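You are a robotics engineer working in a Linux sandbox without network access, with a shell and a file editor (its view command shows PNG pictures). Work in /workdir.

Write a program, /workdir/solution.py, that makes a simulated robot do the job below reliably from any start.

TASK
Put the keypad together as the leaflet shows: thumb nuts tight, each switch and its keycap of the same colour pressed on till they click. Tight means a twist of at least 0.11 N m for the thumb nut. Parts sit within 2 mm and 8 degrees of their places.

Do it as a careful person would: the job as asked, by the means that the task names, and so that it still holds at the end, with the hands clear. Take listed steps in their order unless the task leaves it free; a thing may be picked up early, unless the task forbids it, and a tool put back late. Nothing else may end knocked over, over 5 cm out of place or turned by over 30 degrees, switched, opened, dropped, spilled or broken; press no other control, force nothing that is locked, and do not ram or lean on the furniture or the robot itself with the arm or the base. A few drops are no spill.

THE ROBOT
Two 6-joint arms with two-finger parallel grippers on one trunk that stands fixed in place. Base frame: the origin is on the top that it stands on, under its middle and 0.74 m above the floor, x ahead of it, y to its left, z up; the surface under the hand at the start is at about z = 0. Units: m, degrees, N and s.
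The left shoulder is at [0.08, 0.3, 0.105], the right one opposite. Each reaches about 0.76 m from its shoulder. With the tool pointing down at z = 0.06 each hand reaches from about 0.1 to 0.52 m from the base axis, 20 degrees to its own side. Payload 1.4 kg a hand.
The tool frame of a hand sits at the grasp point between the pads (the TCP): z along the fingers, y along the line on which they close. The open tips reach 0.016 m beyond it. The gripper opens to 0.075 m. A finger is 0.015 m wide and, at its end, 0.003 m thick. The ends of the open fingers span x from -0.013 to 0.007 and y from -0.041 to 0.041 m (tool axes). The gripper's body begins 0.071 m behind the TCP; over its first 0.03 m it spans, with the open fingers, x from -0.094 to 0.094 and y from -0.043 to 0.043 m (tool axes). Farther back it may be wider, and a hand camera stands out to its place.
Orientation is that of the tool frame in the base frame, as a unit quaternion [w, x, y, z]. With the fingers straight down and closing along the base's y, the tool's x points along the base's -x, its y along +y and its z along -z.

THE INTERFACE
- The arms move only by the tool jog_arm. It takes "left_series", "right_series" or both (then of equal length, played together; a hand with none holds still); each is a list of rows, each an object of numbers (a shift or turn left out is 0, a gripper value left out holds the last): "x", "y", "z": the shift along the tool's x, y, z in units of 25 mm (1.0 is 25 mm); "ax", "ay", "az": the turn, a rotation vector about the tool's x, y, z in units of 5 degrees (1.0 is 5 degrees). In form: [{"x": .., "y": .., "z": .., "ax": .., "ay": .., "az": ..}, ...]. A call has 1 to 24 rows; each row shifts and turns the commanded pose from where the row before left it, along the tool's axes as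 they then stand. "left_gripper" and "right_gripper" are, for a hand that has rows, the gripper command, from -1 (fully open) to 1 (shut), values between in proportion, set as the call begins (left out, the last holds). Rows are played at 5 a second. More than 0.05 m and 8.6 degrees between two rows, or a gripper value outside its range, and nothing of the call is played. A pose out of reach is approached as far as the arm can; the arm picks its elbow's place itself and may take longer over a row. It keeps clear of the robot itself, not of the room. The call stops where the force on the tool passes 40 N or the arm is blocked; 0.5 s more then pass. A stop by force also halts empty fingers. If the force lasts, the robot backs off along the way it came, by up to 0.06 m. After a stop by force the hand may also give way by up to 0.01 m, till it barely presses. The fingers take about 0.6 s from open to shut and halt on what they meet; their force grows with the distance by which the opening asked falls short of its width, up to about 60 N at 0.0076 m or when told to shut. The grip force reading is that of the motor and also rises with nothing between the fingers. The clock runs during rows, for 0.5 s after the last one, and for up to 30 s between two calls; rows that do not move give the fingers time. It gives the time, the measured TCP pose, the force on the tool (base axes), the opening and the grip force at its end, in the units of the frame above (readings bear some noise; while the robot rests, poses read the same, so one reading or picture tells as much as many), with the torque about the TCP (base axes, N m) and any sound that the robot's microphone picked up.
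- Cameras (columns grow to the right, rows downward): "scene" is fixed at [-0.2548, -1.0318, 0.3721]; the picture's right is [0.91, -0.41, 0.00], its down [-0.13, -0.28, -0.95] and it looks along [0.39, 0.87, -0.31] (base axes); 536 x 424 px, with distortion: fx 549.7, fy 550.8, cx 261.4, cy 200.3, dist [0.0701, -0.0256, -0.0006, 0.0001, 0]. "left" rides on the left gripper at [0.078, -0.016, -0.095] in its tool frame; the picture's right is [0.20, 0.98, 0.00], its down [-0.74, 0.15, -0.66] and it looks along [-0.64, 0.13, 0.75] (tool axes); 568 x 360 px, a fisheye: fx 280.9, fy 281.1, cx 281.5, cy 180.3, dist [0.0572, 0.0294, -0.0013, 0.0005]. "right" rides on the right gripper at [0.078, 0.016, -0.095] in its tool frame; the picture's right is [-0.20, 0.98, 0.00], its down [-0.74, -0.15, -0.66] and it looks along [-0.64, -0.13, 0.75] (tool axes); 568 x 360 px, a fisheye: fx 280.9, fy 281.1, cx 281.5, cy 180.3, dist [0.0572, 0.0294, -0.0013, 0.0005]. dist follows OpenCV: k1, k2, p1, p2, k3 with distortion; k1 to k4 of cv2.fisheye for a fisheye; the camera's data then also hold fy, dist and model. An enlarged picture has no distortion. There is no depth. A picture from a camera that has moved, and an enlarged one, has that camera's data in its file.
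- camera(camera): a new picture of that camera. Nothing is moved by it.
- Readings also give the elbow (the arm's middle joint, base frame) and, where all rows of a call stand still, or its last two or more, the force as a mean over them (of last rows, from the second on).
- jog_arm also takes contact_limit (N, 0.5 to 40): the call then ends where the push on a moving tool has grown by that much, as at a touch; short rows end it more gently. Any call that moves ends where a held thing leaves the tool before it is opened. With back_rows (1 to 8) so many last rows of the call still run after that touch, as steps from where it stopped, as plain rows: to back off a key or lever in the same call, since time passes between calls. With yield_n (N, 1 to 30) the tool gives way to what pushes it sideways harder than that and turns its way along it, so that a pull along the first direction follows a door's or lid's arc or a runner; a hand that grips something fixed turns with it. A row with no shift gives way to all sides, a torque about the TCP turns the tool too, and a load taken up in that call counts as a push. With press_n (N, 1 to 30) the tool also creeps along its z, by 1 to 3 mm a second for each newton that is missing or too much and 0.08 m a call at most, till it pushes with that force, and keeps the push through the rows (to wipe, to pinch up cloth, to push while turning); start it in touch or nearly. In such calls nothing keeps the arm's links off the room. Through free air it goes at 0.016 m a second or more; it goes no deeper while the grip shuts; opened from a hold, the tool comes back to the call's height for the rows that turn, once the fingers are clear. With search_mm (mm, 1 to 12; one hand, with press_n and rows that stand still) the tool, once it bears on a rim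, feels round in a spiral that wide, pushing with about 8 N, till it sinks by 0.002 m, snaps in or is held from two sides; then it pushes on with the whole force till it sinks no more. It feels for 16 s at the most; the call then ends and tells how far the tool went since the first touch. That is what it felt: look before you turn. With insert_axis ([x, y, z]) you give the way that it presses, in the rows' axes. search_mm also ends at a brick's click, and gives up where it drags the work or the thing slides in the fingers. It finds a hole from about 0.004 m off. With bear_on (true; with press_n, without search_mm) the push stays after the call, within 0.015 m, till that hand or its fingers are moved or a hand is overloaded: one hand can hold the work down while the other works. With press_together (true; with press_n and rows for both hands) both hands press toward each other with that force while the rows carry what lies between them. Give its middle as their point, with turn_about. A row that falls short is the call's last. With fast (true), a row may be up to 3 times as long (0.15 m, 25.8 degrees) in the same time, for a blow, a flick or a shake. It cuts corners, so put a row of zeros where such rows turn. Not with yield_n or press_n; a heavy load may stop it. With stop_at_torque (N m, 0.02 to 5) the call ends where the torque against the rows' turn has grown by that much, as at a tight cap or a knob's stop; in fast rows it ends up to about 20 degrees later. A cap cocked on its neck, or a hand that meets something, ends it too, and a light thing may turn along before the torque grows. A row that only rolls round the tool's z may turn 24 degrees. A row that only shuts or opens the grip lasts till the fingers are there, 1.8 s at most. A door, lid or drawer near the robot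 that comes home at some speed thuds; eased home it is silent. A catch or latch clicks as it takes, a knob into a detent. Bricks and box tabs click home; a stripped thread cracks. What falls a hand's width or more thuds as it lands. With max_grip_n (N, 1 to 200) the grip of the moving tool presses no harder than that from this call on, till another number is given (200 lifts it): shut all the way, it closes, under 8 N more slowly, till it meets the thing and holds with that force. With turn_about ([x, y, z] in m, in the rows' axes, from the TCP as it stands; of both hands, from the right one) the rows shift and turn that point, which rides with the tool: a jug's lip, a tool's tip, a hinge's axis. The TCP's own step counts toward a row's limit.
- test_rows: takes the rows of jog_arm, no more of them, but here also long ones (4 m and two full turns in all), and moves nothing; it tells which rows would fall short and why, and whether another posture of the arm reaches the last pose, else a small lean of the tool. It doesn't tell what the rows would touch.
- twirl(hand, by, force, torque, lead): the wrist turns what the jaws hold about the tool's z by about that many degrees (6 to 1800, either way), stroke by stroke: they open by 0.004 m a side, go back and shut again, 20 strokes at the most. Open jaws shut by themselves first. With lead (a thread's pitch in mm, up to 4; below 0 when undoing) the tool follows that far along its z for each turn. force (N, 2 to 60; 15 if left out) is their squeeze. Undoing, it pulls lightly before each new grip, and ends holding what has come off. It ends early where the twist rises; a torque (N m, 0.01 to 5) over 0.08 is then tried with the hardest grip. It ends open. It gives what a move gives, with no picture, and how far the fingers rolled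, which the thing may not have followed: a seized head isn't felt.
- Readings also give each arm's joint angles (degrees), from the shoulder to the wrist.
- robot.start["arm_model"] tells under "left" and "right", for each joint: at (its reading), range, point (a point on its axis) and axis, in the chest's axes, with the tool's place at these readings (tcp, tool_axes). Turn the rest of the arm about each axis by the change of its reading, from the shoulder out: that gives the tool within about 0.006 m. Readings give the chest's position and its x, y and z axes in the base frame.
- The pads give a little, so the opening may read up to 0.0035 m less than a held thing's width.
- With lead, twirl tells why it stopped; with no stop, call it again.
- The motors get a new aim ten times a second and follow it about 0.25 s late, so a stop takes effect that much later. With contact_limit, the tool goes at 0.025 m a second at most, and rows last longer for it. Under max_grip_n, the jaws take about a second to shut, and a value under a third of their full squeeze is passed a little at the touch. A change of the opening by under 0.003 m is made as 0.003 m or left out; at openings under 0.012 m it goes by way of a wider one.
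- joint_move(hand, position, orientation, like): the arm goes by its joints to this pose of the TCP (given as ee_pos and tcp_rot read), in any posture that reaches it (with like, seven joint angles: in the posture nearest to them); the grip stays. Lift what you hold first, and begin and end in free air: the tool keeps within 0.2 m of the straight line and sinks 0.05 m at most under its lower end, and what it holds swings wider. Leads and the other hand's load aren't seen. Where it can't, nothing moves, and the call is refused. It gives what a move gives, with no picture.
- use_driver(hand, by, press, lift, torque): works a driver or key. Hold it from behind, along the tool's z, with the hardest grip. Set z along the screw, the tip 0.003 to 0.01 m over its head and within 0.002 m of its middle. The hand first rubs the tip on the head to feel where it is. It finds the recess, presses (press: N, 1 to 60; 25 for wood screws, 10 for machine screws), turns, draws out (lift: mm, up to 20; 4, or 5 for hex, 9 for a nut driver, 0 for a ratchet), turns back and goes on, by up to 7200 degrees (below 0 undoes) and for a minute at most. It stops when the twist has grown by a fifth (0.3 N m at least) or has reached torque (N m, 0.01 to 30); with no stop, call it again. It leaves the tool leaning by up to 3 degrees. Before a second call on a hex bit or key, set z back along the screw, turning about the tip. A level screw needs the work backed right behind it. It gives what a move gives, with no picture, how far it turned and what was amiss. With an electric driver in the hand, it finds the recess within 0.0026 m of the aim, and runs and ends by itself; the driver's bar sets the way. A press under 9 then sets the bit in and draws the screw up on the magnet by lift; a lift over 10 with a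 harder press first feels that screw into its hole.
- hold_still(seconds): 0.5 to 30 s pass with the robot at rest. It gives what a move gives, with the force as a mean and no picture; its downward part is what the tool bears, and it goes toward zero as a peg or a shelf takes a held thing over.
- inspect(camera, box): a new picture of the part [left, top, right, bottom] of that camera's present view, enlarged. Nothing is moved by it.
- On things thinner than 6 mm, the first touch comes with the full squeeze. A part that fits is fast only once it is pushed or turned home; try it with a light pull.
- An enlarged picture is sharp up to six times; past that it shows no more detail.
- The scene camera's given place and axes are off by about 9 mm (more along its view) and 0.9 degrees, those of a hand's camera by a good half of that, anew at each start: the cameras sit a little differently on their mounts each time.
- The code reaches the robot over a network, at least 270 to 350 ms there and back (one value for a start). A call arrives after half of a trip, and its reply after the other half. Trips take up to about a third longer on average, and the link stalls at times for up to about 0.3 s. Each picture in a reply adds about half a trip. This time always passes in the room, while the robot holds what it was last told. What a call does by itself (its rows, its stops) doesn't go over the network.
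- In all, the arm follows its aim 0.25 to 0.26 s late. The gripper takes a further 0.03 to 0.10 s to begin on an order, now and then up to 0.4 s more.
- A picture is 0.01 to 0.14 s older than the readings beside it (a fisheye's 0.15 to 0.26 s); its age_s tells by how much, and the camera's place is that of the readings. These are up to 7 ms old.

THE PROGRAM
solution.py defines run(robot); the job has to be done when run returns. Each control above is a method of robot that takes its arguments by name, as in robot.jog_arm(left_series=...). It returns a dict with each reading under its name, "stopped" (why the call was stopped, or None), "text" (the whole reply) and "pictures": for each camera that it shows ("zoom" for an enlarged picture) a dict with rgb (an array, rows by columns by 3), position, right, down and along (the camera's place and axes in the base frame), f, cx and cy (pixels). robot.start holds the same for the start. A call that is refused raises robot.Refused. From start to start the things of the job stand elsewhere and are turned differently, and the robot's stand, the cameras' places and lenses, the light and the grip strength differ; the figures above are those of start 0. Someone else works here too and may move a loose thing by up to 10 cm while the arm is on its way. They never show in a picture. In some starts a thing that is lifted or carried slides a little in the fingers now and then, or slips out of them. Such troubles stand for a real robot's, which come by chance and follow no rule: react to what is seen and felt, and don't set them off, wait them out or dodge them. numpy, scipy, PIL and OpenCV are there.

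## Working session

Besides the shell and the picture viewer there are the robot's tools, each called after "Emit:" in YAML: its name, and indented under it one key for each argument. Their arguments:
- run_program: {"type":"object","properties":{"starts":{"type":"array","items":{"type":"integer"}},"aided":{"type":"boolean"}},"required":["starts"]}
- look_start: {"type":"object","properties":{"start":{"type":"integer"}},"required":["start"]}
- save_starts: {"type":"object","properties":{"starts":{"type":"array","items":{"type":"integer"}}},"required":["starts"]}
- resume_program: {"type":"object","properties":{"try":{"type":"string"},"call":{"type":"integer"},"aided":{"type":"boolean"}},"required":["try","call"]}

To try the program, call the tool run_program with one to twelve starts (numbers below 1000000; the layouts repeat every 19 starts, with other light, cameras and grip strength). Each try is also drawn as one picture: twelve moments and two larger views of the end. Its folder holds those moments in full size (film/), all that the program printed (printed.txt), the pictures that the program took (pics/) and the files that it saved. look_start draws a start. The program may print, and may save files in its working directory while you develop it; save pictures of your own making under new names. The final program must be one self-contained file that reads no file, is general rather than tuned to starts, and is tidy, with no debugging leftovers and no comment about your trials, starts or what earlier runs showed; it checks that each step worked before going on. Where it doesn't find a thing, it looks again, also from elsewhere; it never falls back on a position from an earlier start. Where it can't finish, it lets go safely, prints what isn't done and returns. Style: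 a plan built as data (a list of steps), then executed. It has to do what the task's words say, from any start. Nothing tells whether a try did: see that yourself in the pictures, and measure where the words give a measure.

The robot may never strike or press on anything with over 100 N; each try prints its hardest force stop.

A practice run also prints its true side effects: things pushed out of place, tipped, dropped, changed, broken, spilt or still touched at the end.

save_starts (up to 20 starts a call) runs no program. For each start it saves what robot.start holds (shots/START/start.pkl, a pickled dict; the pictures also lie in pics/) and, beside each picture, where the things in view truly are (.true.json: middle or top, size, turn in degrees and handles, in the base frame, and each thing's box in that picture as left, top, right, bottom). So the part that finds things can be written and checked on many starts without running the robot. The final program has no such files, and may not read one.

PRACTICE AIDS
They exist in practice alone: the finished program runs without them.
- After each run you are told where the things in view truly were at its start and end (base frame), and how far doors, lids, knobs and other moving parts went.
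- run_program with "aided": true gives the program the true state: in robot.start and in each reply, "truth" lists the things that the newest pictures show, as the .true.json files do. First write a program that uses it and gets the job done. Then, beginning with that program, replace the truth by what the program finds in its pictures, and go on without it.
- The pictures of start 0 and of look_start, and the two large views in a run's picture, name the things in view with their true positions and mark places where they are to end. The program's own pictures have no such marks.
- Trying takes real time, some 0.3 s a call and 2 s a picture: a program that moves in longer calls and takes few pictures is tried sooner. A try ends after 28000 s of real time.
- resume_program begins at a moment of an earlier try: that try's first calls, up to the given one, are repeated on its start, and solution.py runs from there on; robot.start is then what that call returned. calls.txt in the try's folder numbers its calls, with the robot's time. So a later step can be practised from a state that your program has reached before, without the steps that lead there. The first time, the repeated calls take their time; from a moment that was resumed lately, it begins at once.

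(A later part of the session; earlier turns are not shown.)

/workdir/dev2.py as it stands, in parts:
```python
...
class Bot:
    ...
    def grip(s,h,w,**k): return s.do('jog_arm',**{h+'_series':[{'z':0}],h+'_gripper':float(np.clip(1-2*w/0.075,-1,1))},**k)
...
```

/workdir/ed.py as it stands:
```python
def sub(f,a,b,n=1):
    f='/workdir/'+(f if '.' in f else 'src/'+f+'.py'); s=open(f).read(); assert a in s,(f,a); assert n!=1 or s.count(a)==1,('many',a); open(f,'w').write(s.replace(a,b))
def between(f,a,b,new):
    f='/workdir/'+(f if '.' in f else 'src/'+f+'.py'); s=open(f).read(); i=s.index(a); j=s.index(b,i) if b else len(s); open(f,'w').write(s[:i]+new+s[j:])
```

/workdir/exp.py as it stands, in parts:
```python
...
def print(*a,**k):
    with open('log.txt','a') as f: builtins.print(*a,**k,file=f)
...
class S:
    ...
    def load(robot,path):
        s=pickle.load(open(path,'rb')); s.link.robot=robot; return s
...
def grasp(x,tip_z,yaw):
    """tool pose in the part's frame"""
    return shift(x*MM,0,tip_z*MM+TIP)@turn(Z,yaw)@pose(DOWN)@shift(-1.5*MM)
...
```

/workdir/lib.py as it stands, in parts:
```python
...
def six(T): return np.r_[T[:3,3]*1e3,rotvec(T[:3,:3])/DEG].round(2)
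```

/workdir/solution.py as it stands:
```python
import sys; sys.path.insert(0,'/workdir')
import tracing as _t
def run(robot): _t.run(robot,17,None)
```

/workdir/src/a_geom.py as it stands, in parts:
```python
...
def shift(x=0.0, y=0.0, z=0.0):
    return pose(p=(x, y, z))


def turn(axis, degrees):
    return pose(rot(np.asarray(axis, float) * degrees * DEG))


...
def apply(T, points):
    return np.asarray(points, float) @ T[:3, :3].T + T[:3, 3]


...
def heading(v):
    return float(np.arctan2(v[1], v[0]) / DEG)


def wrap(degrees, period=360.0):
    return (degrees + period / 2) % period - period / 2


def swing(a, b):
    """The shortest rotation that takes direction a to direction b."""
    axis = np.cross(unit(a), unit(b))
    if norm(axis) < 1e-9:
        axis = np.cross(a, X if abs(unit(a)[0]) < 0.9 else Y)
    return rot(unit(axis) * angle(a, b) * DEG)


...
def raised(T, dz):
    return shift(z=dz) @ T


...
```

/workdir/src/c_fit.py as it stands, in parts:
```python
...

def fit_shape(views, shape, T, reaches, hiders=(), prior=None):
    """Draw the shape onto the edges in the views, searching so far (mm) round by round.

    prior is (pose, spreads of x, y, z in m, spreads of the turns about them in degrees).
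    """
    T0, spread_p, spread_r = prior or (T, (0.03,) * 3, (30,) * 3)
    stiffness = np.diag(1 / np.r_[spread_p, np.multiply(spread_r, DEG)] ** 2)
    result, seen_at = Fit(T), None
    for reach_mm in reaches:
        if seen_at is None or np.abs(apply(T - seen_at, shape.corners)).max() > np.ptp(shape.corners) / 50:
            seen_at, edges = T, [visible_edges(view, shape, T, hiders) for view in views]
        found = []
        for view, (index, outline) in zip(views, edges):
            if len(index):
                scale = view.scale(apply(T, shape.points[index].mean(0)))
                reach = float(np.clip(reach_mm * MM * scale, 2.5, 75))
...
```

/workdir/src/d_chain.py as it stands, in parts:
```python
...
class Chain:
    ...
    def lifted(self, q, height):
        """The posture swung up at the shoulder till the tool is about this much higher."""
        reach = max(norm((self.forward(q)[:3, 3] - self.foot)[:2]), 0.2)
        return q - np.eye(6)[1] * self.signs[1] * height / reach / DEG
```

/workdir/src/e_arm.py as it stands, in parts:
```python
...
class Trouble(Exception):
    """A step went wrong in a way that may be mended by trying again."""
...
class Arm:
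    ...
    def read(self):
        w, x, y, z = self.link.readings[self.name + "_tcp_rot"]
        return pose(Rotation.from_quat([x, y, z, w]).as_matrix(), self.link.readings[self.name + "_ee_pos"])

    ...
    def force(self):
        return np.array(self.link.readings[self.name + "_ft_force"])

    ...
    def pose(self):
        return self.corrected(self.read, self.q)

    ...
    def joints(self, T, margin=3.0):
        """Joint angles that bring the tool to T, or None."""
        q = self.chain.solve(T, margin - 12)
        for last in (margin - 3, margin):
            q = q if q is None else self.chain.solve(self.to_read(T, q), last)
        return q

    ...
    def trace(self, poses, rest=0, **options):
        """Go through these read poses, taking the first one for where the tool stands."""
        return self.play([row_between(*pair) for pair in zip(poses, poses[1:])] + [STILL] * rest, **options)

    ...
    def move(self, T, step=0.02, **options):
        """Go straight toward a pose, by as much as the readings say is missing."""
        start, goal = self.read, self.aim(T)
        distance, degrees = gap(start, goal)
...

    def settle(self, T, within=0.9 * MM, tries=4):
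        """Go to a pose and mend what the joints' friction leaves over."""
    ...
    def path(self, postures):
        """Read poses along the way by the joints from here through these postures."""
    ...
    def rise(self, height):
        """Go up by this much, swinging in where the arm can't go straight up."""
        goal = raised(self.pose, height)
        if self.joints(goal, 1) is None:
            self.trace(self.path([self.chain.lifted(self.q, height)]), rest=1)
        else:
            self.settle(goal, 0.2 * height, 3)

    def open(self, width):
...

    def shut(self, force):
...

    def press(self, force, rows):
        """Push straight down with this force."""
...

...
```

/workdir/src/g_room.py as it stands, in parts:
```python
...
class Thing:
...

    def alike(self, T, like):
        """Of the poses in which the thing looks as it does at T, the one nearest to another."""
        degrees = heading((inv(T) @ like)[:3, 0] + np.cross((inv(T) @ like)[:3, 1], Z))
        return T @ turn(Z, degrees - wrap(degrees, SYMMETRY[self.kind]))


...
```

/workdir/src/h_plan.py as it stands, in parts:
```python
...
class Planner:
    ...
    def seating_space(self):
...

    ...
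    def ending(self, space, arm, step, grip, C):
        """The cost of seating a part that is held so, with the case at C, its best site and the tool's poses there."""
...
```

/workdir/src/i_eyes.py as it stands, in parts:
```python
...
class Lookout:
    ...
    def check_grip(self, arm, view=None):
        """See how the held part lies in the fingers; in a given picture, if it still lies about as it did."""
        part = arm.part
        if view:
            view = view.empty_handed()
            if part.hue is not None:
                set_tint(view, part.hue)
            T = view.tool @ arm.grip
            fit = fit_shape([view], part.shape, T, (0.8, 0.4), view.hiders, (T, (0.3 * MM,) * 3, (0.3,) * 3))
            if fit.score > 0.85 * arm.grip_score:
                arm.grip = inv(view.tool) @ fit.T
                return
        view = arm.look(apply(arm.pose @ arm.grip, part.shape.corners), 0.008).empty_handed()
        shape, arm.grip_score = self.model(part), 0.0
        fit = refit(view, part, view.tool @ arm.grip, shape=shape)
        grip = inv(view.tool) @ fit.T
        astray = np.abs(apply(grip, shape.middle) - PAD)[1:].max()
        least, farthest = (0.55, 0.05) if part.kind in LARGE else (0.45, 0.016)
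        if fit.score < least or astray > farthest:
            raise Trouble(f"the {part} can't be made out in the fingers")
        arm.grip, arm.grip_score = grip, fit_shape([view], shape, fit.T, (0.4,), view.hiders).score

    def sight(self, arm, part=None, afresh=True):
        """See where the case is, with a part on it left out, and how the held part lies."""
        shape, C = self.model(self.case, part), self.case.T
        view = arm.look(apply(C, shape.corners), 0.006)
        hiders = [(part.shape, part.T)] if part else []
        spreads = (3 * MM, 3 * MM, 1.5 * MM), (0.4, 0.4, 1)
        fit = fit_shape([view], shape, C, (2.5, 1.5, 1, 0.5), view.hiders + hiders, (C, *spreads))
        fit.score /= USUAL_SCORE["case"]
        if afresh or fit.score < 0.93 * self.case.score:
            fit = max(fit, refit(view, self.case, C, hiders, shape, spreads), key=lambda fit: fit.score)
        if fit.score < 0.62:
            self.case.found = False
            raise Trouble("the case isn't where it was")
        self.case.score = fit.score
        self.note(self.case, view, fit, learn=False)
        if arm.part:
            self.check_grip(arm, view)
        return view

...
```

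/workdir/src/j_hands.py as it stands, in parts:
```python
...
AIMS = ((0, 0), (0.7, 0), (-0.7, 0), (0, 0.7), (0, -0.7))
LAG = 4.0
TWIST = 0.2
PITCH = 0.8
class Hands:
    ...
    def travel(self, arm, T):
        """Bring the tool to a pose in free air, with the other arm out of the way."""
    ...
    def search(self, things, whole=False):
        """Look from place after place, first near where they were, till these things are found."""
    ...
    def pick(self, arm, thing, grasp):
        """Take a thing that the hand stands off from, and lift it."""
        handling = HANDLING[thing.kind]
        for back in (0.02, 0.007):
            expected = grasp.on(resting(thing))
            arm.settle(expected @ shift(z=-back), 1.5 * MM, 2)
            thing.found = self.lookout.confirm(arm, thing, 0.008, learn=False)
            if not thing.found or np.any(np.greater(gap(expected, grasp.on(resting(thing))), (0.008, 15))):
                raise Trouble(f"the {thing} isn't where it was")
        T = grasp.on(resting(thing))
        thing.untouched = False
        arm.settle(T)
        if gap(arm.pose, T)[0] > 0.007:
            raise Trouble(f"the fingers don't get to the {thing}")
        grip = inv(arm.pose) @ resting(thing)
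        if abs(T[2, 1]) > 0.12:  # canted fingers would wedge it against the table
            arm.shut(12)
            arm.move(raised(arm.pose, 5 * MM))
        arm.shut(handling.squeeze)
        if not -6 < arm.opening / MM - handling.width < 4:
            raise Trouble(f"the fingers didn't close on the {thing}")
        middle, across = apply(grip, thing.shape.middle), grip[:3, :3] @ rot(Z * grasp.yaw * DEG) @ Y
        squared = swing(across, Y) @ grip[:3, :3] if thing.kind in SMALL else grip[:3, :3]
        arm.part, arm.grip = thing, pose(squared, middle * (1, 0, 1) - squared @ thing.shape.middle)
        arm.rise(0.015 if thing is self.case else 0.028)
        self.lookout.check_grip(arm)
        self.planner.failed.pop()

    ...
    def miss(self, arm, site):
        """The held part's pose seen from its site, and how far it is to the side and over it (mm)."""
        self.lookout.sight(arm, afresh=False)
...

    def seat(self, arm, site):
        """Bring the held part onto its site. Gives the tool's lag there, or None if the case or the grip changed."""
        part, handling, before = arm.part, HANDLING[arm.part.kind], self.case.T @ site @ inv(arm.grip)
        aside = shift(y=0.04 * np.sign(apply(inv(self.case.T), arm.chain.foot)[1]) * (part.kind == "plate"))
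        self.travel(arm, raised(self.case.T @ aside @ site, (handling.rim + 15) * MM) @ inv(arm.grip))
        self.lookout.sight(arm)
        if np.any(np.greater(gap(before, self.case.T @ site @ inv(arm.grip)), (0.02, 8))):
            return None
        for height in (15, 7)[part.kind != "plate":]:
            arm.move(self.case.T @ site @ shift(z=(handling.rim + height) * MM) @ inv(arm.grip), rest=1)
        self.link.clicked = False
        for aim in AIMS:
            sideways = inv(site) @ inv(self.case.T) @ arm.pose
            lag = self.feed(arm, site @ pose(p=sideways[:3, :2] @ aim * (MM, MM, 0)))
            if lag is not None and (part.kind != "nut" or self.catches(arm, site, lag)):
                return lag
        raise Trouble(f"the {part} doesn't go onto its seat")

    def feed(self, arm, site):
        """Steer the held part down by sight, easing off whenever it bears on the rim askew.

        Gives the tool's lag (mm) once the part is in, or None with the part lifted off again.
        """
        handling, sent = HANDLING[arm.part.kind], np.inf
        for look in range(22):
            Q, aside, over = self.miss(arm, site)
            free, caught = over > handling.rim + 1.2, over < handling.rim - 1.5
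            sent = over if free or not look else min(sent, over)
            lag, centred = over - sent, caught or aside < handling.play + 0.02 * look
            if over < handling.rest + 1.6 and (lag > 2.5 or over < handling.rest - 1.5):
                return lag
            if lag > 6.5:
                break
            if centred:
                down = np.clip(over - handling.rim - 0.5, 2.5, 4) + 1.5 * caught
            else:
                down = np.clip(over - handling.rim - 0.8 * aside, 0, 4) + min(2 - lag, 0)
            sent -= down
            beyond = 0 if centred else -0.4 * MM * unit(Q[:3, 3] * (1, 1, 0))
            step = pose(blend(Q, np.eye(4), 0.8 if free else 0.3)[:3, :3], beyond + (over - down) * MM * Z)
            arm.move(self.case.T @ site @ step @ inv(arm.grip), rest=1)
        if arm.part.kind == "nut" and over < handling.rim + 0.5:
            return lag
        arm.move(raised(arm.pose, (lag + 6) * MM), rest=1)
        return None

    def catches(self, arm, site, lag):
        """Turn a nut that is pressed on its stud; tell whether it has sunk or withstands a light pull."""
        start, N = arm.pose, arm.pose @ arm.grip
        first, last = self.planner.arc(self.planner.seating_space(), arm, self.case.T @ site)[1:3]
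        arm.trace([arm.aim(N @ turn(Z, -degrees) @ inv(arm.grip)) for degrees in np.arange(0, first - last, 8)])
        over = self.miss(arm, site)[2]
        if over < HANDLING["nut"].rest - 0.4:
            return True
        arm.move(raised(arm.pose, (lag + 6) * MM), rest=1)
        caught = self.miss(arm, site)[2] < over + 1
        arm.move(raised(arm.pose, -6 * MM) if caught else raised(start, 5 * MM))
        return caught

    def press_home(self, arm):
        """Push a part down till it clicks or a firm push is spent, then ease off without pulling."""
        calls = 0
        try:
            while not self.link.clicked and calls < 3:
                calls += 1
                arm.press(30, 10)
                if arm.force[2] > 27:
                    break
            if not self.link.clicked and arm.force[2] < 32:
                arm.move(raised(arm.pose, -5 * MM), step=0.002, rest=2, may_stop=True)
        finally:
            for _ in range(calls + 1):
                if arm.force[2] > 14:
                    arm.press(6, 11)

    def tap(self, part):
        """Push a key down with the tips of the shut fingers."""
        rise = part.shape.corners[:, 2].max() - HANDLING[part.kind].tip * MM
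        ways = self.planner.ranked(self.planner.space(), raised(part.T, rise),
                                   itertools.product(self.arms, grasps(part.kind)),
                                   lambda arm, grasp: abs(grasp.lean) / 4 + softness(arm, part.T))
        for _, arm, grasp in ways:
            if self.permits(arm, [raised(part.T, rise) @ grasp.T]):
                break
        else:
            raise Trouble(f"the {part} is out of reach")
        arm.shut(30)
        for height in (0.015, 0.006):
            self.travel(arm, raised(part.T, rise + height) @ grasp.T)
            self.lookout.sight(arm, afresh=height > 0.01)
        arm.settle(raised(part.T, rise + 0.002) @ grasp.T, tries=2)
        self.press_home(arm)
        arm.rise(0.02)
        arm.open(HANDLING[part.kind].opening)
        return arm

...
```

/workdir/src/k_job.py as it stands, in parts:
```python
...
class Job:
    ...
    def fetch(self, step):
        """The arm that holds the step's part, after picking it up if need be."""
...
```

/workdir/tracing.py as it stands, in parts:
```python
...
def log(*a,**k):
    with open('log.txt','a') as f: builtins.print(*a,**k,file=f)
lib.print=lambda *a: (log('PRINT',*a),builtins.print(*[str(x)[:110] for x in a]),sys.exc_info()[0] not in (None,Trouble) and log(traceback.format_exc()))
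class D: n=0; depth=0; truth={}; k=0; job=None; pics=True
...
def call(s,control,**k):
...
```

```bash
cd /workdir && cat > e1.py <<'E'
from ed import *
# constrained in-hand fit
sub('c_fit','''def fit_shape(views, shape, T, reaches, hiders=(), prior=None):
    """Draw the shape onto the edges in the views, searching so far (mm) round by round.

    prior is (pose, spreads of x, y, z in m, spreads of the turns about them in degrees).
    """
    T0, spread_p, spread_r = prior or (T, (0.03,) * 3, (30,) * 3)
    stiffness = np.diag(1 / np.r_[spread_p, np.multiply(spread_r, DEG)] ** 2)
''','''def fit_shape(views, shape, T, reaches, hiders=(), prior=None, axes=np.eye(3)):
    """Draw the shape onto the edges in the views, searching so far (mm) round by round.

    prior is (pose, spreads along the axes in m, spreads of the turns about them in degrees).
    """
    T0, spread_p, spread_r = prior or (T, (0.03,) * 3, (30,) * 3)
    root = np.kron(np.eye(2), axes) / np.r_[spread_p, np.multiply(spread_r, DEG)]
    stiffness = root @ root.T
''')
sub('g_room','''    def alike(self, T, like):''','''    def squared(self, grip):
        """Its pose in the tool frame once the pads have centred it and, if it is small, turned a side to them."""
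        R, degrees = grip[:3, :3], heading(grip[1])
        if self.kind in SMALL:
            R = swing(R @ rot(Z * (degrees - wrap(degrees, SYMMETRY[self.kind])) * DEG) @ X, Y) @ R
        return pose(R, apply(grip, self.shape.middle) * (1, 0, 1) - R @ self.shape.middle)

    def alike(self, T, like):''')
between('j_hands','''        middle, across = apply(grip, thing.shape.middle)''','''        arm.rise(0.015 if thing''','''        arm.part, arm.grip = thing, thing.squared(grip)
''')
between('i_eyes','''        arm.grip, arm.grip_score = grip, fit_shape''','''    def sight(''','''        fit = fit_shape([view], shape, fit.T, (0.4,), view.hiders)
        if part.kind in SMALL:
            spreads = (2 * MM, 0.1 * MM, 2 * MM), (0.02, 5, 0.02)
            starts = [view.tool @ part.squared(start) for start in (grip, arm.grip)]
            square = max((fit_shape([view], shape, T, (1.5, 0.8, 0.4), view.hiders, (T, *spreads), view.tool[:3, :3])
                          for T in starts), key=score_of)
            log("SQ %s %.2f %.2f" % (part, fit.score, square.score), six(inv(view.tool) @ fit.T @ inv(inv(view.tool) @ square.T)).round(1), six(inv(square.T) @ fit.T).round(1))
            fit = square if square.score > 0.85 * fit.score else fit
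        arm.grip, arm.grip_score = inv(view.tool) @ fit.T, fit.score

''')
# seat / feed
sub('j_hands','''        for aim in AIMS:
            sideways = inv(site) @ inv(self.case.T) @ arm.pose
            lag = self.feed(arm, site @ pose(p=sideways[:3, :2] @ aim * (MM, MM, 0)))
            if lag is not None and (part.kind != "nut" or self.catches(arm, site, lag)):
                return lag
        raise Trouble(f"the {part} doesn't go onto its seat")

    def feed(self, arm, site):
        """Steer the held part down by sight, easing off whenever it bears on the rim askew.

        Gives the tool's lag (mm) once the part is in, or None with the part lifted off again.
        """''','''        for count, aim in enumerate(AIMS):
            sideways = inv(site) @ inv(self.case.T) @ arm.pose
            aimed = site @ pose(p=sideways[:3, :2] @ aim * (MM, MM, 0))
            lag = self.feed(arm, aimed, 1.6 + 0.5 * count * (part.kind in ("switch", "keycap", "plate")))
            if lag is not None and (part.kind != "nut" or self.catches(arm, aimed, lag)):
                return lag
        arm.grip_score *= part.kind in LARGE
        raise Trouble(f"the {part} doesn't go onto its seat")

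    def feed(self, arm, site, doubt):
        """Steer the held part down by sight, easing off whenever it bears on the rim askew.

        It counts as in where it stops less than doubt (mm) too high. Gives the tool's lag (mm) then, or else None,
        with the part lifted off again.
        """''')
sub('j_hands','if over < handling.rest + 1.6 and','if over < handling.rest + doubt and')
between('j_hands','''    def catches(''','''    def press_home(''','''    def catches(self, arm, site, lag):
        """Turn a nut while pushing it on its stud; tell whether it has sunk or withstands a light pull."""
        start, (Q, _, over) = arm.pose, self.miss(arm, site)
        first, last = self.planner.arc(self.planner.seating_space(), arm, self.case.T @ site)[1:3]
        sunk, sent = HANDLING["nut"].rest - 0.4, over - lag
        for _ in range(int((first - last) / 32)):
            down = 0 if over < sunk else max(FIRM - (over - sent), 0)
            mend = self.case.T[:3, :3] @ site[:3, :3] @ (-0.8 * Q[:3, 3] * (1, 1, 0) - down * MM * Z)
            poses = [pose(p=mend * min(2 * share, 1)) @ arm.pose @ arm.grip @ turn(Z, -32 * share) @ inv(arm.grip)
                     for share in np.linspace(0, 1, 5)]
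            arm.trace([arm.aim(T) for T in poses], rest=1)
            sent, (Q, _, over) = sent - down, self.miss(arm, site)
            if over < sunk:
                arm.move(raised(arm.pose, max(over - sent - 3, 0) * MM))
                return True
        arm.move(raised(arm.pose, (over - sent + 6) * MM), rest=1)
        caught = self.miss(arm, site)[2] < over + 1
        arm.move(raised(arm.pose, -6 * MM) if caught else raised(start, 5 * MM))
        return caught

''')
sub('j_hands','LAG = 4.0\n','LAG, FIRM = 4.0, 10.0\n')
sub('j_hands','''                if arm.force[2] > 14:
                    arm.press(6, 11)
''','''                if arm.force[2] > 14:
                    arm.press(6, 11)
            for _ in range(3):
                if arm.force[2] > 6.5:
                    arm.move(raised(arm.pose, 2 * MM), rest=1)
''')
sub('j_hands','''        arm.shut(30)
        for height in (0.015, 0.006):
            self.travel(arm, raised(part.T, rise + height) @ grasp.T)
            self.lookout.sight(arm, afresh=height > 0.01)
''','''        for height in (0.015, 0.006):
            self.travel(arm, raised(part.T, rise + height) @ grasp.T)
            if arm.opening > 0.003:
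                arm.shut(30)
            self.lookout.sight(arm, afresh=height > 0.01)
''')
sub('e_arm','''        if self.joints(goal, 1) is None:
            self.trace(self.path([self.chain.lifted(self.q, height)]), rest=1)
        else:
            self.settle(goal, 0.2 * height, 3)
''','''        if self.joints(goal, 1) is not None:
            self.settle(goal, 0.2 * height, 3)
        short = (goal - self.pose)[2, 3]
        if short > 0.3 * height:
            self.trace(self.path([self.chain.lifted(self.q, short)]), rest=1)
''')
E
python e1.py; cat lib.py | head -30; sed -n '/def lifted/,/^$/p' src/d_chain.py; grep "=== STEP" runs/044_start11/log.txt | head -6;  grep "=== STEP" runs/044_start0/log.txt | head -6; grep "=== STEP" runs/044_start5/log.txt | tail -2; grep "=== STEP" runs/044_start7/log.txt | tail -2
```

```text
"""dev: all of src + debugging helpers"""
import pickle,glob,os,sys,time
for _f in sorted(glob.glob('/workdir/src/*.py')): exec(compile(open(_f).read(),_f,'exec'))
np.set_printoptions(precision=2,suppress=True,linewidth=200)
def draw(view,shape,T,hiders=(),im=None,col=(0,255,255),s=1):
    if im is None:
        im=view.rgb[:,:,::-1].copy(); im=cv2.resize(np.uint8(255*(im/255.)**0.7),None,fx=s,fy=s,interpolation=cv2.INTER_CUBIC)
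    i,o=visible_edges(view,shape,T,hiders)
    for u in view.project(apply(T,shape.points[i])):
        u=(u+0.5)*s-0.5; cv2.circle(im,(int(round(u[0]*16)),int(round(u[1]*16))),8,col,-1,cv2.LINE_AA,4)
    return im
def grid(ims,cols,out,scale=1):
    h=max(i.shape[0] for i in ims); w=max(i.shape[1] for i in ims); rows=(len(ims)+cols-1)//cols
    M=np.zeros((rows*h,cols*w,3),np.uint8)
    for k,i in enumerate(ims):
        r,c=divmod(k,cols); M[r*h:r*h+i.shape[0],c*w:c*w+i.shape[1]]=i
    if scale!=1: M=cv2.resize(M,None,fx=scale,fy=scale,interpolation=cv2.INTER_AREA)
    cv2.imwrite(out,M)
def crop(im,u,half,s=1):
    u=np.int32(np.array(u)*s); h=int(half*s); p=cv2.copyMakeBorder(im,h,h,h,h,cv2.BORDER_CONSTANT)
    u=np.clip(u,0,np.array(im.shape[1::-1])); return p[u[1]:u[1]+2*h,u[0]:u[0]+2*h]
def load(run):
    L=pickle.load(open(run+'/log.pkl','rb'))
    for p in L[1]: p['rgb']=cv2.imdecode(p['rgb'],1)
    return L
def tpose(t): return pose(rot(Z*t['yaw']*DEG),[*t['centre'][:2],t['foot_top_z'][0]])
def six(T): return np.r_[T[:3,3]*1e3,rotvec(T[:3,:3])/DEG].round(2)
    def lifted(self, q, height):
        """The posture swung up at the shoulder till the tool is about this much higher."""
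        reach = max(norm((self.forward(q)[:3, 3] - self.foot)[:2]), 0.2)
        return q - np.eye(6)[1] * self.signs[1] * height / reach / DEG
=== STEP 0 stand the case call 0 t 0 real 0
=== STEP 1 lay the board call 129 t 163 real 154
=== STEP 2 lay the plate call 166 t 205 real 198
=== STEP 3 tighten the brass nut call 238 t 299 real 301
=== STEP 4 tighten the brass nut call 392 t 604 real 623
=== STEP 5 click the red switch call 764 t 1212 real 1315
=== STEP 0 stand the case call 0 t 0 real 0
=== STEP 1 lay the board call 92 t 112 real 121
=== STEP 2 lay the plate call 136 t 167 real 172
=== STEP 3 tighten the brass nut call 175 t 216 real 234
=== STEP 4 tighten the brass nut call 426 t 646 real 712
=== STEP 5 click the red switch call 558 t 911 real 992
=== STEP 4 tighten the brass nut call 337 t 508 real 513
=== STEP 5 click the red switch call 572 t 898 real 922
=== STEP 5 click the red switch call 417 t 734 real 752
=== STEP 6 click the orange switch call 479 t 819 real 857
```

```bash
cd /workdir && sed -i 's/^lib.print=/lib.log=log\nlib.print=/' tracing.py && cat > rs.sh <<'E'
#!/bin/bash
# rs.sh "RUN:STEP:[list]" ... : dev solution that picks its checkpoint by the time of the resumed call
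cd /workdir
python - "$@" <<'P'
import sys,re
table={}
for a in sys.argv[1:]:
    run,step,steps=a.split(':')
    m=re.search(r'=== STEP %s .* call (\d+) t (\d+)'%step,open(f'runs/{run}/log.txt').read())
    table[int(m.group(2))]=(eval(steps),f'/workdir/runs/{run}/step{step}.pkl'); print(run,'call',m.group(1))
open('solution.py','w').write(f'''import sys; sys.path.insert(0,'/workdir')
import tracing as _t
TABLE={table}
def run(robot): _t.run(robot,*TABLE[min(TABLE,key=lambda t:abs(t-robot.start['t']))])
''')
P
E
chmod +x rs.sh; ./rs.sh "044_start11:3:[3,4]" "044_start0:3:[3,4]" "044_start5:5:[5,6]" "044_start7:5:[5,6,7]"; python -c "import tracing"; cat solution.py
```

```text
044_start11 call 238
044_start0 call 175
044_start5 call 572
044_start7 call 417
import sys; sys.path.insert(0,'/workdir')
import tracing as _t
TABLE={299: ([3, 4], '/workdir/runs/044_start11/step3.pkl'), 216: ([3, 4], '/workdir/runs/044_start0/step3.pkl'), 898: ([5, 6], '/workdir/runs/044_start5/step5.pkl'), 734: ([5, 6, 7], '/workdir/runs/044_start7/step5.pkl')}
def run(robot): _t.run(robot,*TABLE[min(TABLE,key=lambda t:abs(t-robot.start['t']))])
```

Emit:
resume_program:
  try: "044_start11"
  call: 238

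```text
start 11: the program ran to its end; ended at 904 s after 319 calls; force stops 0; side effects: none; picture: runs/045_start11/film.png
truly, at the start (base frame, m): keypad case middle [0.384, 0.19, 0.015], turned -179.0 degrees; circuit board middle [0.431, 0.368, 0.013], turned -88.0 degrees; switch plate middle [0.452, -0.144, 0.016], turned -86.0 degrees; thumb nut middle [0.244, 0.452, 0.012], turned 146.0 degrees; thumb nut middle [0.292, -0.103, 0.012], turned 130.0 degrees; red switch middle [0.359, 0.304, 0.014], turned -71.0 degrees; orange switch middle [0.363, 0.458, 0.014], turned -88.0 degrees; yellow switch middle [0.458, 0.279, 0.014], turned 115.0 degrees; green switch middle [0.343, 0.125, 0.008], turned 110.0 degrees; blue switch middle [0.558, 0.289, 0.008], turned -120.0 degrees; purple switch middle [0.163, 0.343, 0.008], turned -177.0 degrees; red keycap middle [0.469, 0.088, 0.006], turned -162.0 degrees; orange keycap middle [0.15, 0.027, 0.006], turned -39.0 degrees; yellow keycap middle [0.375, -0.003, 0.006], turned 29.0 degrees; green keycap middle [0.193, -0.144, 0.006], turned 3.0 degrees; blue keycap middle [0.205, -0.082, 0.006], turned -160.0 degrees
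truly, at the end (base frame, m): keypad case middle [0.358, 0.202, 0.015], turned 179.0 degrees; circuit board middle [0.358, 0.2, 0.014], turned 179.0 degrees; switch plate middle [0.358, 0.202, 0.02], turned -1.0 degrees; thumb nut middle [0.444, 0.201, 0.028], turned 159.0 degrees; thumb nut middle [0.272, 0.203, 0.028], turned 110.0 degrees; red switch middle [0.359, 0.304, 0.014], turned -71.0 degrees; orange switch middle [0.363, 0.458, 0.014], turned -88.0 degrees; yellow switch middle [0.458, 0.278, 0.014], turned 115.0 degrees; green switch middle [0.413, 0.137, 0.008], turned 121.0 degrees; blue switch middle [0.558, 0.289, 0.008], turned -120.0 degrees; purple switch middle [0.163, 0.343, 0.008], turned -177.0 degrees; red keycap middle [0.469, 0.088, 0.006], turned -162.0 degrees; orange keycap middle [0.15, 0.027, 0.006], turned -39.0 degrees; yellow keycap middle [0.375, -0.003, 0.006], turned 29.0 degrees; green keycap middle [0.193, -0.144, 0.006], turned 3.0 degrees; blue keycap middle [0.205, -0.082, 0.006], turned -160.0 degrees
undone 0
```

Emit:
resume_program:
  try: "044_start0"
  call: 175

```text
start 0: the program ran to its end; ended at 878 s after 364 calls; force stops 0; side effects: none; picture: runs/046_start0/film.png
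truly, at the start (base frame, m): keypad case middle [0.333, -0.187, 0.015], turned -72.0 degrees; circuit board middle [0.352, 0.06, 0.013], turned -90.0 degrees; switch plate middle [0.334, -0.424, 0.016], turned -90.0 degrees; thumb nut middle [0.151, 0.158, 0.012], turned -114.0 degrees; thumb nut middle [0.402, -0.426, 0.006], turned -81.0 degrees; red switch middle [0.107, 0.104, 0.008], turned -6.0 degrees; orange switch middle [0.205, -0.154, 0.008], turned 74.0 degrees; yellow switch middle [0.323, 0.15, 0.014], turned 28.0 degrees; green switch middle [0.307, -0.037, 0.014], turned 131.0 degrees; blue switch middle [0.038, -0.102, 0.008], turned -143.0 degrees; purple switch middle [0.437, 0.056, 0.008], turned 127.0 degrees; red keycap middle [0.286, -0.471, 0.012], turned 30.0 degrees; orange keycap middle [0.226, -0.254, 0.006], turned -160.0 degrees; yellow keycap middle [0.143, -0.448, 0.012], turned 45.0 degrees; green keycap middle [0.088, -0.445, 0.006], turned -156.0 degrees; blue keycap middle [0.245, -0.206, 0.006], turned 35.0 degrees
truly, at the end (base frame, m): keypad case middle [0.332, -0.188, 0.015], turned -73.0 degrees; circuit board middle [0.333, -0.187, 0.014], turned -73.0 degrees; switch plate middle [0.331, -0.188, 0.02], turned 107.0 degrees; thumb nut middle [0.356, -0.27, 0.028], turned -127.0 degrees; thumb nut middle [0.307, -0.105, 0.028], turned 120.0 degrees; red switch middle [0.107, 0.104, 0.008], turned -6.0 degrees; orange switch middle [0.205, -0.154, 0.008], turned 74.0 degrees; yellow switch middle [0.323, 0.15, 0.014], turned 28.0 degrees; green switch middle [0.307, -0.037, 0.014], turned 131.0 degrees; blue switch middle [0.038, -0.102, 0.008], turned -143.0 degrees; purple switch middle [0.437, 0.056, 0.008],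 turned 127.0 degrees; red keycap middle [0.286, -0.471, 0.012], turned 30.0 degrees; orange keycap middle [0.226, -0.254, 0.006], turned -160.0 degrees; yellow keycap middle [0.143, -0.448, 0.012], turned 45.0 degrees; green keycap middle [0.088, -0.445, 0.006], turned -156.0 degrees; blue keycap middle [0.245, -0.206, 0.006], turned 35.0 degrees
undone 0
```

Emit:
resume_program:
  try: "044_start5"
  call: 572

```text
start 5: the program ran to its end; ended at 1040 s after 117 calls; force stops 0; side effects: none; picture: runs/047_start5/film.png
truly, at the start (base frame, m): keypad case middle [0.356, 0.216, 0.015], turned -95.0 degrees; circuit board middle [0.452, 0.46, 0.013], turned -90.0 degrees; switch plate middle [0.45, -0.02, 0.016], turned -90.0 degrees; thumb nut middle [0.504, 0.455, 0.006], turned -40.0 degrees; thumb nut middle [0.356, -0.132, 0.008], turned 0.0 degrees; red switch middle [0.297, 0.394, 0.014], turned -88.0 degrees; orange switch middle [0.457, 0.191, 0.008], turned 150.0 degrees; yellow switch middle [0.295, 0.29, 0.008], turned 16.0 degrees; green switch middle [0.207, 0.423, 0.008], turned 121.0 degrees; blue switch middle [0.467, 0.368, 0.014], turned 136.0 degrees; purple switch middle [0.394, 0.477, 0.014], turned -153.0 degrees; red keycap middle [0.499, -0.012, 0.009], turned -63.0 degrees; orange keycap middle [0.309, -0.113, 0.012], turned -152.0 degrees; yellow keycap middle [0.57, -0.036, 0.006], turned -6.0 degrees; green keycap middle [0.276, 0.247, 0.006], turned -173.0 degrees; blue keycap middle [0.223, -0.148, 0.006], turned -15.0 degrees
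truly, at the end (base frame, m): keypad case middle [0.356, 0.216, 0.015], turned -95.0 degrees; circuit board middle [0.359, 0.216, 0.014], turned -95.0 degrees; switch plate middle [0.356, 0.215, 0.02], turned -95.0 degrees; thumb nut middle [0.364, 0.301, 0.028], turned -88.0 degrees; thumb nut middle [0.349, 0.13, 0.028], turned -18.0 degrees; red switch middle [0.36, 0.263, 0.025], turned -5.0 degrees; orange switch middle [0.359, 0.244, 0.025], turned 175.0 degrees; yellow switch middle [0.295, 0.29, 0.008], turned 16.0 degrees; green switch middle [0.207, 0.423, 0.008], turned 121.0 degrees; blue switch middle [0.467, 0.368, 0.014], turned 136.0 degrees; purple switch middle [0.394, 0.477, 0.014], turned -153.0 degrees; red keycap middle [0.499, -0.012, 0.009], turned -63.0 degrees; orange keycap middle [0.309, -0.113, 0.012], turned -152.0 degrees; yellow keycap middle [0.57, -0.036, 0.006], turned -6.0 degrees; green keycap middle [0.276, 0.247, 0.006], turned -173.0 degrees; blue keycap middle [0.223, -0.148, 0.006], turned -15.0 degrees
undone 0
```

Emit:
resume_program:
  try: "044_start7"
  call: 417

```text
start 7: the program ran to its end; ended at 960 s after 169 calls; force stops 0; side effects: none; picture: runs/048_start7/film.png
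truly, at the start (base frame, m): keypad case middle [0.36, -0.175, 0.015], turned -85.0 degrees; circuit board middle [0.43, 0.06, 0.013], turned -86.0 degrees; switch plate middle [0.444, -0.431, 0.016], turned -91.0 degrees; thumb nut middle [0.267, -0.129, 0.006], turned -152.0 degrees; thumb nut middle [0.291, -0.476, 0.012], turned 125.0 degrees; red switch middle [0.427, -0.183, 0.008], turned -129.0 degrees; orange switch middle [0.138, 0.191, 0.008], turned -38.0 degrees; yellow switch middle [0.199, -0.205, 0.008], turned -147.0 degrees; green switch middle [0.295, -0.294, 0.008], turned -118.0 degrees; blue switch middle [0.532, 0.093, 0.008], turned 137.0 degrees; purple switch middle [0.469, -0.097, 0.008], turned 142.0 degrees; red keycap middle [0.162, -0.344, 0.006], turned -13.0 degrees; orange keycap middle [0.174, -0.577, 0.006], turned -93.0 degrees; yellow keycap middle [0.39, -0.347, 0.012], turned -102.0 degrees; green keycap middle [0.258, -0.196, 0.006], turned 101.0 degrees; blue keycap middle [0.473, -0.17, 0.006], turned 89.0 degrees
truly, at the end (base frame, m): keypad case middle [0.361, -0.176, 0.015], turned -85.0 degrees; circuit board middle [0.363, -0.175, 0.014], turned -85.0 degrees; switch plate middle [0.361, -0.176, 0.02], turned 95.0 degrees; thumb nut middle [0.368, -0.261, 0.028], turned 171.0 degrees; thumb nut middle [0.353, -0.09, 0.028], turned -95.0 degrees; red switch middle [0.356, -0.128, 0.025], turned -85.0 degrees; orange switch middle [0.358, -0.147, 0.025], turned 96.0 degrees; yellow switch middle [0.36, -0.166, 0.025], turned -175.0 degrees; green switch middle [0.295, -0.294, 0.008], turned -118.0 degrees; blue switch middle [0.532, 0.093, 0.008], turned 137.0 degrees; purple switch middle [0.469, -0.097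, 0.008], turned 142.0 degrees; red keycap middle [0.162, -0.344, 0.006], turned -13.0 degrees; orange keycap middle [0.174, -0.577, 0.006], turned -93.0 degrees; yellow keycap middle [0.39, -0.347, 0.012], turned -102.0 degrees; green keycap middle [0.258, -0.196, 0.006], turned 101.0 degrees; blue keycap middle [0.473, -0.17, 0.006], turned 89.0 degrees
undone 0
```

```bash
cd /workdir; for r in 045_start11 046_start0; do echo "## $r"; grep "catches(\|= True\|= False\|miss .* -\?[0-9][0-9]\+\.[0-9 ]*\] \|SQ \|PRINT" runs/$r/log.txt | cut -c1-130 | head -50; done; for r in 047_start5 048_start7; do echo "## $r"; grep "SQ \|PRINT\|= (\|feed(" runs/$r/log.txt | cut -c1-130 | head -30; done; grep -v ' note(\|check_grip(\| sight(' runs/047_start5/log.txt | grep -B1 "= (" | grep miss;  grep -v ' note(\|check_grip(\| sight(' runs/048_start7/log.txt | grep -B1 "= (" | grep miss
```

```text
## 045_start11
SQ brass nut 0.74 0.72 [-0.1 -0.1  0.1 -0.8  0.   0. ] [-0.   0.2 -0.1  0.6  0.4 -0. ]
  272 catches(L <-86 0 22 h-134 t0> 4.53)
    275 miss [  1.7   0.3   3.   -0.6  -0.  -31.6] 1.77 F[-1.6, 1.1, 2.3] w15.6
    = True
SQ brass nut 0.74 0.72 [-0.1  0.1  0.1  0.4 -0.1 -1.5] [ 0.1  0.1 -0.1 -0.1 -0.4  1.5]
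  399 catches(L <86 0 22 h-175 t0> 3.01)
    402 miss [ -0.6  -0.9   6.1  -1.3  -1.1 -31.4] 1.07 F[-0.1, 0.1, 7.4] w16.6
    404 miss [ -1.7  -0.6   5.8  -1.3  -1.3 -63.4] 1.80 F[-1.5, -0.2, 8.1] w16.6
    406 miss [ -2.9   0.9   6.6  -0.6  -1.4 -95.3] 3.03 F[-1.9, 1.1, 6.3] w16.6
    408 miss [  -3.1    3.6    7.4   -0.6   -0.1 -127.2] 4.73 F[-0.5, -1.0, 9.0] w16.6
    410 miss [  -0.4    5.5    7.5   -0.5    1.6 -159.2] 5.56 F[0.3, 0.6, 8.1] w16.4
    412 miss [   0.2    3.3   12.6   -1.1    1.5 -160. ] 3.35 F[0.7, 0.8, -0.5] w16.4
    = False
  427 catches(L <86 1 22 h-175 t0> 3.92)
    430 miss [ -0.   -1.7   5.7  -0.6  -0.9 -31.7] 1.67 F[-2.6, 1.6, 6.3] w16.4
    432 miss [ -1.8  -1.4   5.7  -0.9  -0.8 -63.4] 2.28 F[0.3, 0.3, 7.3] w16.4
    434 miss [ -3.7   0.2   6.7  -0.4  -1.1 -95.3] 3.69 F[-0.5, 0.0, 8.9] w16.4
    436 miss [  -4.2    3.2    7.3   -0.7    0.8 -127.6] 5.33 F[-0.6, -0.7, 8.0] w16.4
    438 miss [  -1.7    6.6    7.    -1.4    2.6 -159.5] 6.83 F[-1.0, -0.1, 6.3] w15.9
    440 miss [   4.     0.8   14.1   -0.6    0.8 -160.1] 4.08 F[0.4, -1.1, -0.8] w15.9
    = False
  463 catches(L <86 -1 22 h-175 t0> 4.25)
    466 miss [  1.1   0.7   2.8  -0.1   0.  -31.5] 1.32 F[-1.1, 0.6, 0.6] w15.9
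    = True
## 046_start0
SQ brass nut 0.70 0.68 [-0.2 -0.1  0.2 -0.5 -0.1  0. ] [ 0.1  0.2 -0.2  0.5  0.2 -0. ]
  213 catches(R <-86 0 22 h170 t0> 4.53)
    216 miss [ -1.   -1.1   5.9  -1.3  -0.2 -31.9] 1.48 F[-1.6, -1.3, 4.4] w15.8
    218 miss [ -2.3  -0.2   6.1  -1.4  -0.5 -64.1] 2.27 F[0.0, -0.2, 6.7] w15.8
    220 miss [ -2.8   1.4   6.1  -1.7  -0.9 -95.7] 3.16 F[-0.3, 0.0, 5.7] w15.8
    222 miss [  -1.8    3.     5.8   -1.5   -0.6 -128.2] 3.55 F[1.5, 0.8, 6.2] w15.8
    224 miss [   0.4    4.2    6.1   -1.1   -0.4 -159.6] 4.25 F[0.6, -0.9, 7.6] w15.8
    226 miss [   2.3    1.    11.    -0.9   -1.1 -160.2] 2.54 F[4.4, 2.3, 0.4] w15.8
    = False
  245 catches(R <-85 0 22 h170 t0> 5.92)
    248 miss [ -0.6   0.4   5.7  -0.6  -0.2 -31.8] 0.71 F[-2.1, -0.9, 3.7] w15.8
    250 miss [ -1.2   1.2   5.8  -0.6  -0.4 -63.6] 1.75 F[-0.7, -0.7, 5.3] w15.8
    252 miss [ -0.7   1.8   5.9  -0.8  -1.  -95.4] 1.96 F[-0.1, -0.3, 4.4] w15.8
    254 miss [   0.2    0.9    5.6   -0.3   -0.7 -127.5] 0.97 F[0.4, 0.8, 4.3] w15.8
    256 miss [   0.2    0.2    5.7    0.    -1.1 -159.3] 0.28 F[0.4, -0.3, 4.0] w15.8
    258 miss [   0.8   -1.1   10.8   -0.    -1.3 -159.8] 1.37 F[3.8, 1.1, -0.5] w15.8
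    = False
  275 catches(R <-87 -0 22 h170 t0> 5.61)
    278 miss [ -1.4  -2.1   5.7  -1.2  -0.3 -31.7] 2.52 F[-2.3, -1.8, 4.9] w15.8
    280 miss [ -3.   -1.4   5.8  -1.5  -0.2 -63.9] 3.33 F[1.6, 3.1, 5.6] w15.8
    282 miss [ -3.8   0.7   5.9  -2.2  -0.9 -95.4] 3.87 F[0.0, -0.7, 5.7] w15.8
    284 miss [  -2.8    2.6    5.6   -2.2   -0.4 -128. ] 3.81 F[1.3, -0.4, 6.3] w15.8
    286 miss [  -0.2    4.     5.8   -1.5   -0.8 -159.8] 4.00 F[0.7, -1.2, 7.0] w15.8
    288 miss [   2.5    1.8   10.4   -1.2   -1.4 -159.9] 3.09 F[-2.6, -1.7, -0.5] w15.8
    = False
  309 catches(R <-86 -1 22 h170 t0> 2.88)
    312 miss [  2.4  -1.    2.   -0.8  -0.4 -31.5] 2.63 F[-1.6, -0.6, 2.3] w15.8
    = True
SQ brass nut 0.67 0.66 [-0.1 -0.1  0.2 -0.2 -0.1 -0.3] [-0.  -0.2 -0.2 -0.1 -0.2  0.3]
  435 catches(R <86 0 22 h-102 t0> 4.47)
    438 miss [  1.3   1.1   8.8   0.9   1.5 -31.6] 1.70 F[-1.6, 0.7, 5.0] w16.5
    440 miss [  2.    0.5   9.8   1.1   2.1 -63.9] 2.05 F[-0.6, 0.5, 5.7] w16.5
    442 miss [  0.2  -0.5   8.9   0.    2.3 -95.9] 0.57 F[-1.1, 0.7, 6.1] w16.5
    444 miss [  -0.9    1.     4.7   -0.1    2.5 -127.5] 1.33 F[-0.5, -0.3, 3.4] w16.3
    = True
## 047_start5
SQ red switch 0.65 0.66 [-0.   0.   0.   0.1 -0.   0.2] [ 0.  -0.  -0.  -0.1 -0.  -0.2]
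  591 feed(L <-48 0 17 h180 t0> 1.6)
    = (np.float64(5.648721673975183), 'F[0.8, 1.0, 5.1] w14.7')
SQ orange switch 0.57 0.56 [ 0.   0.  -0.   0.2  0.1 -0.5] [ 0.   0.   0.   0.2 -0.1  0.5]
SQ orange switch 0.61 0.60 [-0.  -0.1  0.1 -0.6 -0.2 -0.1] [-0.1 -0.1 -0.1 -0.6  0.2  0.1]
  666 feed(L <-29 0 17 h0 t0> 1.6)
    = (np.float64(3.0590402942864516), 'F[-2.7, 0.4, 1.4] w12.9')
## 048_start7
SQ red switch 0.64 0.63 [-0.1 -0.1  0.1 -0.3 -0.  -0.4] [-0.1  0.1 -0.1  0.   0.3  0.4]
  438 feed(R <-48 0 17 h90 t0> 1.6)
    = (np.float64(2.7778456328063132), 'F[1.1, 0.8, 2.8] w14.4')
SQ orange switch 0.64 0.63 [-0.  -0.   0.  -0.2  0.   0.1] [ 0.  -0.  -0.  -0.2 -0.  -0.2]
  479 feed(R <-29 0 17 h0 t0> 1.6)
    = (None, 'F[1.3, 1.1, -0.7] w14.4')
  495 feed(R <-28 0 17 h0 t0> 2.1)
    = (np.float64(5.206552709383545), 'F[0.5, -0.5, 1.8] w14.4')
SQ yellow switch 0.60 0.59 [ 0.1  0.1 -0.1  0.5 -0.  -0. ] [-0.1  0.1  0.1 -0.   0.5  0. ]
  557 feed(R <-10 0 17 h-90 t0> 1.6)
    = (np.float64(3.6231910133265726), 'F[-0.8, -0.5, 3.0] w14.4')
    602 miss [ 0.5  0.   0.9 -0.3  0.  -0.1] 0.47 F[0.8, 1.0, 5.1] w14.7
    677 miss [-0.4  0.   1.5 -0.1  0.4 -0.1] 0.40 F[-2.7, 0.4, 1.4] w12.9
    449 miss [ 0.4  0.1  1.2  0.2 -0.1  0.1] 0.39 F[1.1, 0.8, 2.8] w14.4
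    494 miss [ 0.1 -0.1  2.7  0.3 -0.4  0.3] 0.17 F[1.1, 1.9, 4.0] w14.4
    508 miss [-0.2  0.1  2.7  0.   0.5  0. ] 0.24 F[0.5, -0.5, 1.8] w14.4
    574 miss [-0.3 -0.3  1.4 -0.   0.1 -0.1] 0.44 F[-0.8, -0.5, 3.0] w14.4
```

```bash
cd /workdir && sed -n 108,126p src/b_shapes.py; ls runs/046_start0/dbg | head -40 | tr '\n' ' '; ls; f=$(ls shots/*/pics/*.true.json | head -1); python - <<E
import json; t=json.load(open("$f")); print([x for x in (t if isinstance(t,list) else t['things']) if 'nut' in x['name'] or 'case' in x['name']])
E
```

```text
COLOURS = ("red", "orange", "yellow", "green", "blue", "purple")
HOLES = (np.arange(6) - 2.5) * 19.05
STUDS = (-86.0, 86.0)
FINGER = ((16, -3.7, 7.0, 2.8), (2.3, -16.2, 7.0, 5.3), (-11.3, -25.7, 7.1, 7.6), (-30, -48, 7.3, 15),
          (-43, -94, 7.45, 21), (-62, -94, 7.5, 24))  # along the tool's z: back edge, front edge and thickness


def case_shape():
    """The white stripe is on the -y side."""
    shape = Shape(1.5).solid(prism(oblong(203, 53.15, 5), 0.8, 11.3), weight=0.5)
    shape.solid(prism(oblong(116, 18), 11.3, 15.1), weight=0.5)
    for x in STUDS:
        shape.solid(prism(circle(16, (x, 0)), 11.3, 18), weight=2)
        stud = circle(4.93, (x, 0), 16)
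        shape.solid(loft((18, stud), (29, stud), (29.6, circle(3.7, (x, 0), 16))), weight=1.5)
    for sign in itertools.product((-1, 1), repeat=2):
        shape.solid(prism(oblong(8.8, 3, at=np.multiply(sign, (61.7, 16.5))), 11.3, 16.4), weight=0.5)
        shape.solid(prism(oblong(3, 8.7, at=np.multiply(sign, (64.6, 13.65))), 11.3, 16.4), weight=0.5)
    return shape.paint(oblong(50.2, 4.4, at=(0, -24.2)), 11.4, "light", 2).done()
0181_brass_nut.jpg 0184_brass_nut.jpg 0186_brass_nut.jpg 0186_brass_nut.pkl 0190_brass_nut.jpg 0195_case.jpg 0195_sight.jpg 0197_sight.jpg 0199_sight.jpg 0201_sight.jpg 0203_sight.jpg 0205_sight.jpg 0207_sight.jpg 0209_sight.jpg 0211_sight.jpg 0213_sight.jpg 0214_sight.jpg 0216_sight.jpg 0218_sight.jpg 0220_sight.jpg 0222_sight.jpg 0224_case.jpg 0224_sight.jpg 0226_sight.jpg 0229_sight.jpg 0231_sight.jpg 0233_sight.jpg 0235_sight.jpg 0237_sight.jpg 0239_sight.jpg 0241_sight.jpg 0243_sight.jpg 0245_sight.jpg 0246_sight.jpg 0248_sight.jpg 0250_sight.jpg 0252_sight.jpg 0254_sight.jpg 0256_case.jpg 0256_sight.jpg __pycache__
b1.py
build.sh
c1.py
c2.py
dev.py
dev2.py
dv.sh
e1.py
e2.py
e3.py
e4.py
e5.py
e6.py
e7.py
ed.py
exp.py
fing.pkl
g1.py
geo.py
head.txt
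k1.py
k2.py
k3.py
k4.py
k5.py
k6.py
k7.py
kin.py
lg.sh
lib.py
log.txt
m1.py
m2.py
mont.py
n1.py
n2.py
o1.txt
o2.txt
p1.py
pics
rect.py
rs.sh
runs
s1.py
s2.py
shots
sm.sh
solution.py
src
start0
t1.py
t10.py
t11.py
t12.py
t13.py
t14.py
t15.py
t16.py
t17.py
t18.py
t19.py
t2.py
t20.py
t21.py
t3.py
t4.py
t5.py
t6.py
t7.py
t8.py
t9.py
tracing.py
v
x1.py
x2.py
x3.py
x_boardplate.py
x_cap.py
x_switch.py
[{'name': 'keypad case', 'centre': [0.333, -0.187, 0.015], 'size': [0.204, 0.054, 0.03], 'yaw': -72.0, 'tilt': 0, 'foot_top_z': [0.0, 0.03]}, {'name': 'thumb nut', 'centre': [0.151, 0.158, 0.012], 'size': [0.018, 0.018, 0.012], 'yaw': -114.0, 'tilt': 0, 'foot_top_z': [0.006, 0.018]}, {'name': 'thumb nut', 'centre': [0.402, -0.426, 0.006], 'size': [0.018, 0.018, 0.012], 'yaw': -81.0, 'tilt': 0, 'foot_top_z': [0.0, 0.012]}]
```

```bash
cd /workdir && cat > x_nut.py <<'E'
from tracing import *
import tracing as t
def out(*a):
    with open('x.txt','a') as f: builtins.print(*a,file=f)
def run(robot,ck,k):
    job,D.n=pickle.load(open(ck,'rb')); job.link.robot=robot
    H=job.hands; step=job.plan[k]
    arm=job.fetch(step)
    cost,site,poses=job.planner.ending(job.planner.seating_space(),arm,step,arm.grip,job.case.T)
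    H.travel(arm,raised(job.case.T@site,0.022)@inv(arm.grip)); H.lookout.sight(arm)
    arm.move(job.case.T@site@shift(z=0.014)@inv(arm.grip),rest=1)
    def m():
        Q=H.miss(arm,site)[0]; return '%s F%s'%(six(Q)[:3].round(1),arm.force.round(0))
    def search():
        r=arm.link.call('jog_arm',**{arm.name+'_series':[STILL]*4},press_n=8,search_mm=3,insert_axis=(-arm.read[2,:3]).tolist())
        out('    ',[l[:200] for l in r['text'].split('\n') if not l.startswith(('left','right','chest')) and 'stops so far' not in l])
    def wiggle(radius):
        def f():
            S=arm.read
            ring=[pose(p=radius*MM*min(k/3,1,(20-k)/2)*np.array([np.cos(k*.7),np.sin(k*.7),0]))@S for k in range(21)]
            arm.trace(ring,rest=1)
        return f
    for name,f in (('search',search),('wig2.5',wiggle(2.5)),('wig4',wiggle(4))):
        for aim in ((0,0),(.9,0),(0,.9),(-.9,0),(0,-.9)):
            aimed=site@shift(aim[0]*MM,aim[1]*MM)
            lag=H.feed(arm,aimed,1.6); a=m(); z=arm.pose[2,3]
            if lag is None: out(name,aim,'none',a); continue
            t0=arm.link.readings['t']
            f(); out(name,aim,'lag %.1f'%lag,a,'->',m(),'dz %.1f'%((arm.pose[2,3]-z)/MM),'%.0fs'%(arm.link.readings['t']-t0))
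            arm.move(raised(arm.pose,0.009),rest=1)
            arm.settle(job.case.T@site@shift(z=0.013)@inv(arm.grip),tries=2)
E
cat > solution.py <<'E'
import sys; sys.path.insert(0,'/workdir')
import x_nut
def run(robot): x_nut.run(robot,*(('/workdir/runs/044_start11/step3.pkl',4) if robot.start['t']>260 else ('/workdir/runs/044_start0/step3.pkl',3)))
E
```

```text
(no output)
```

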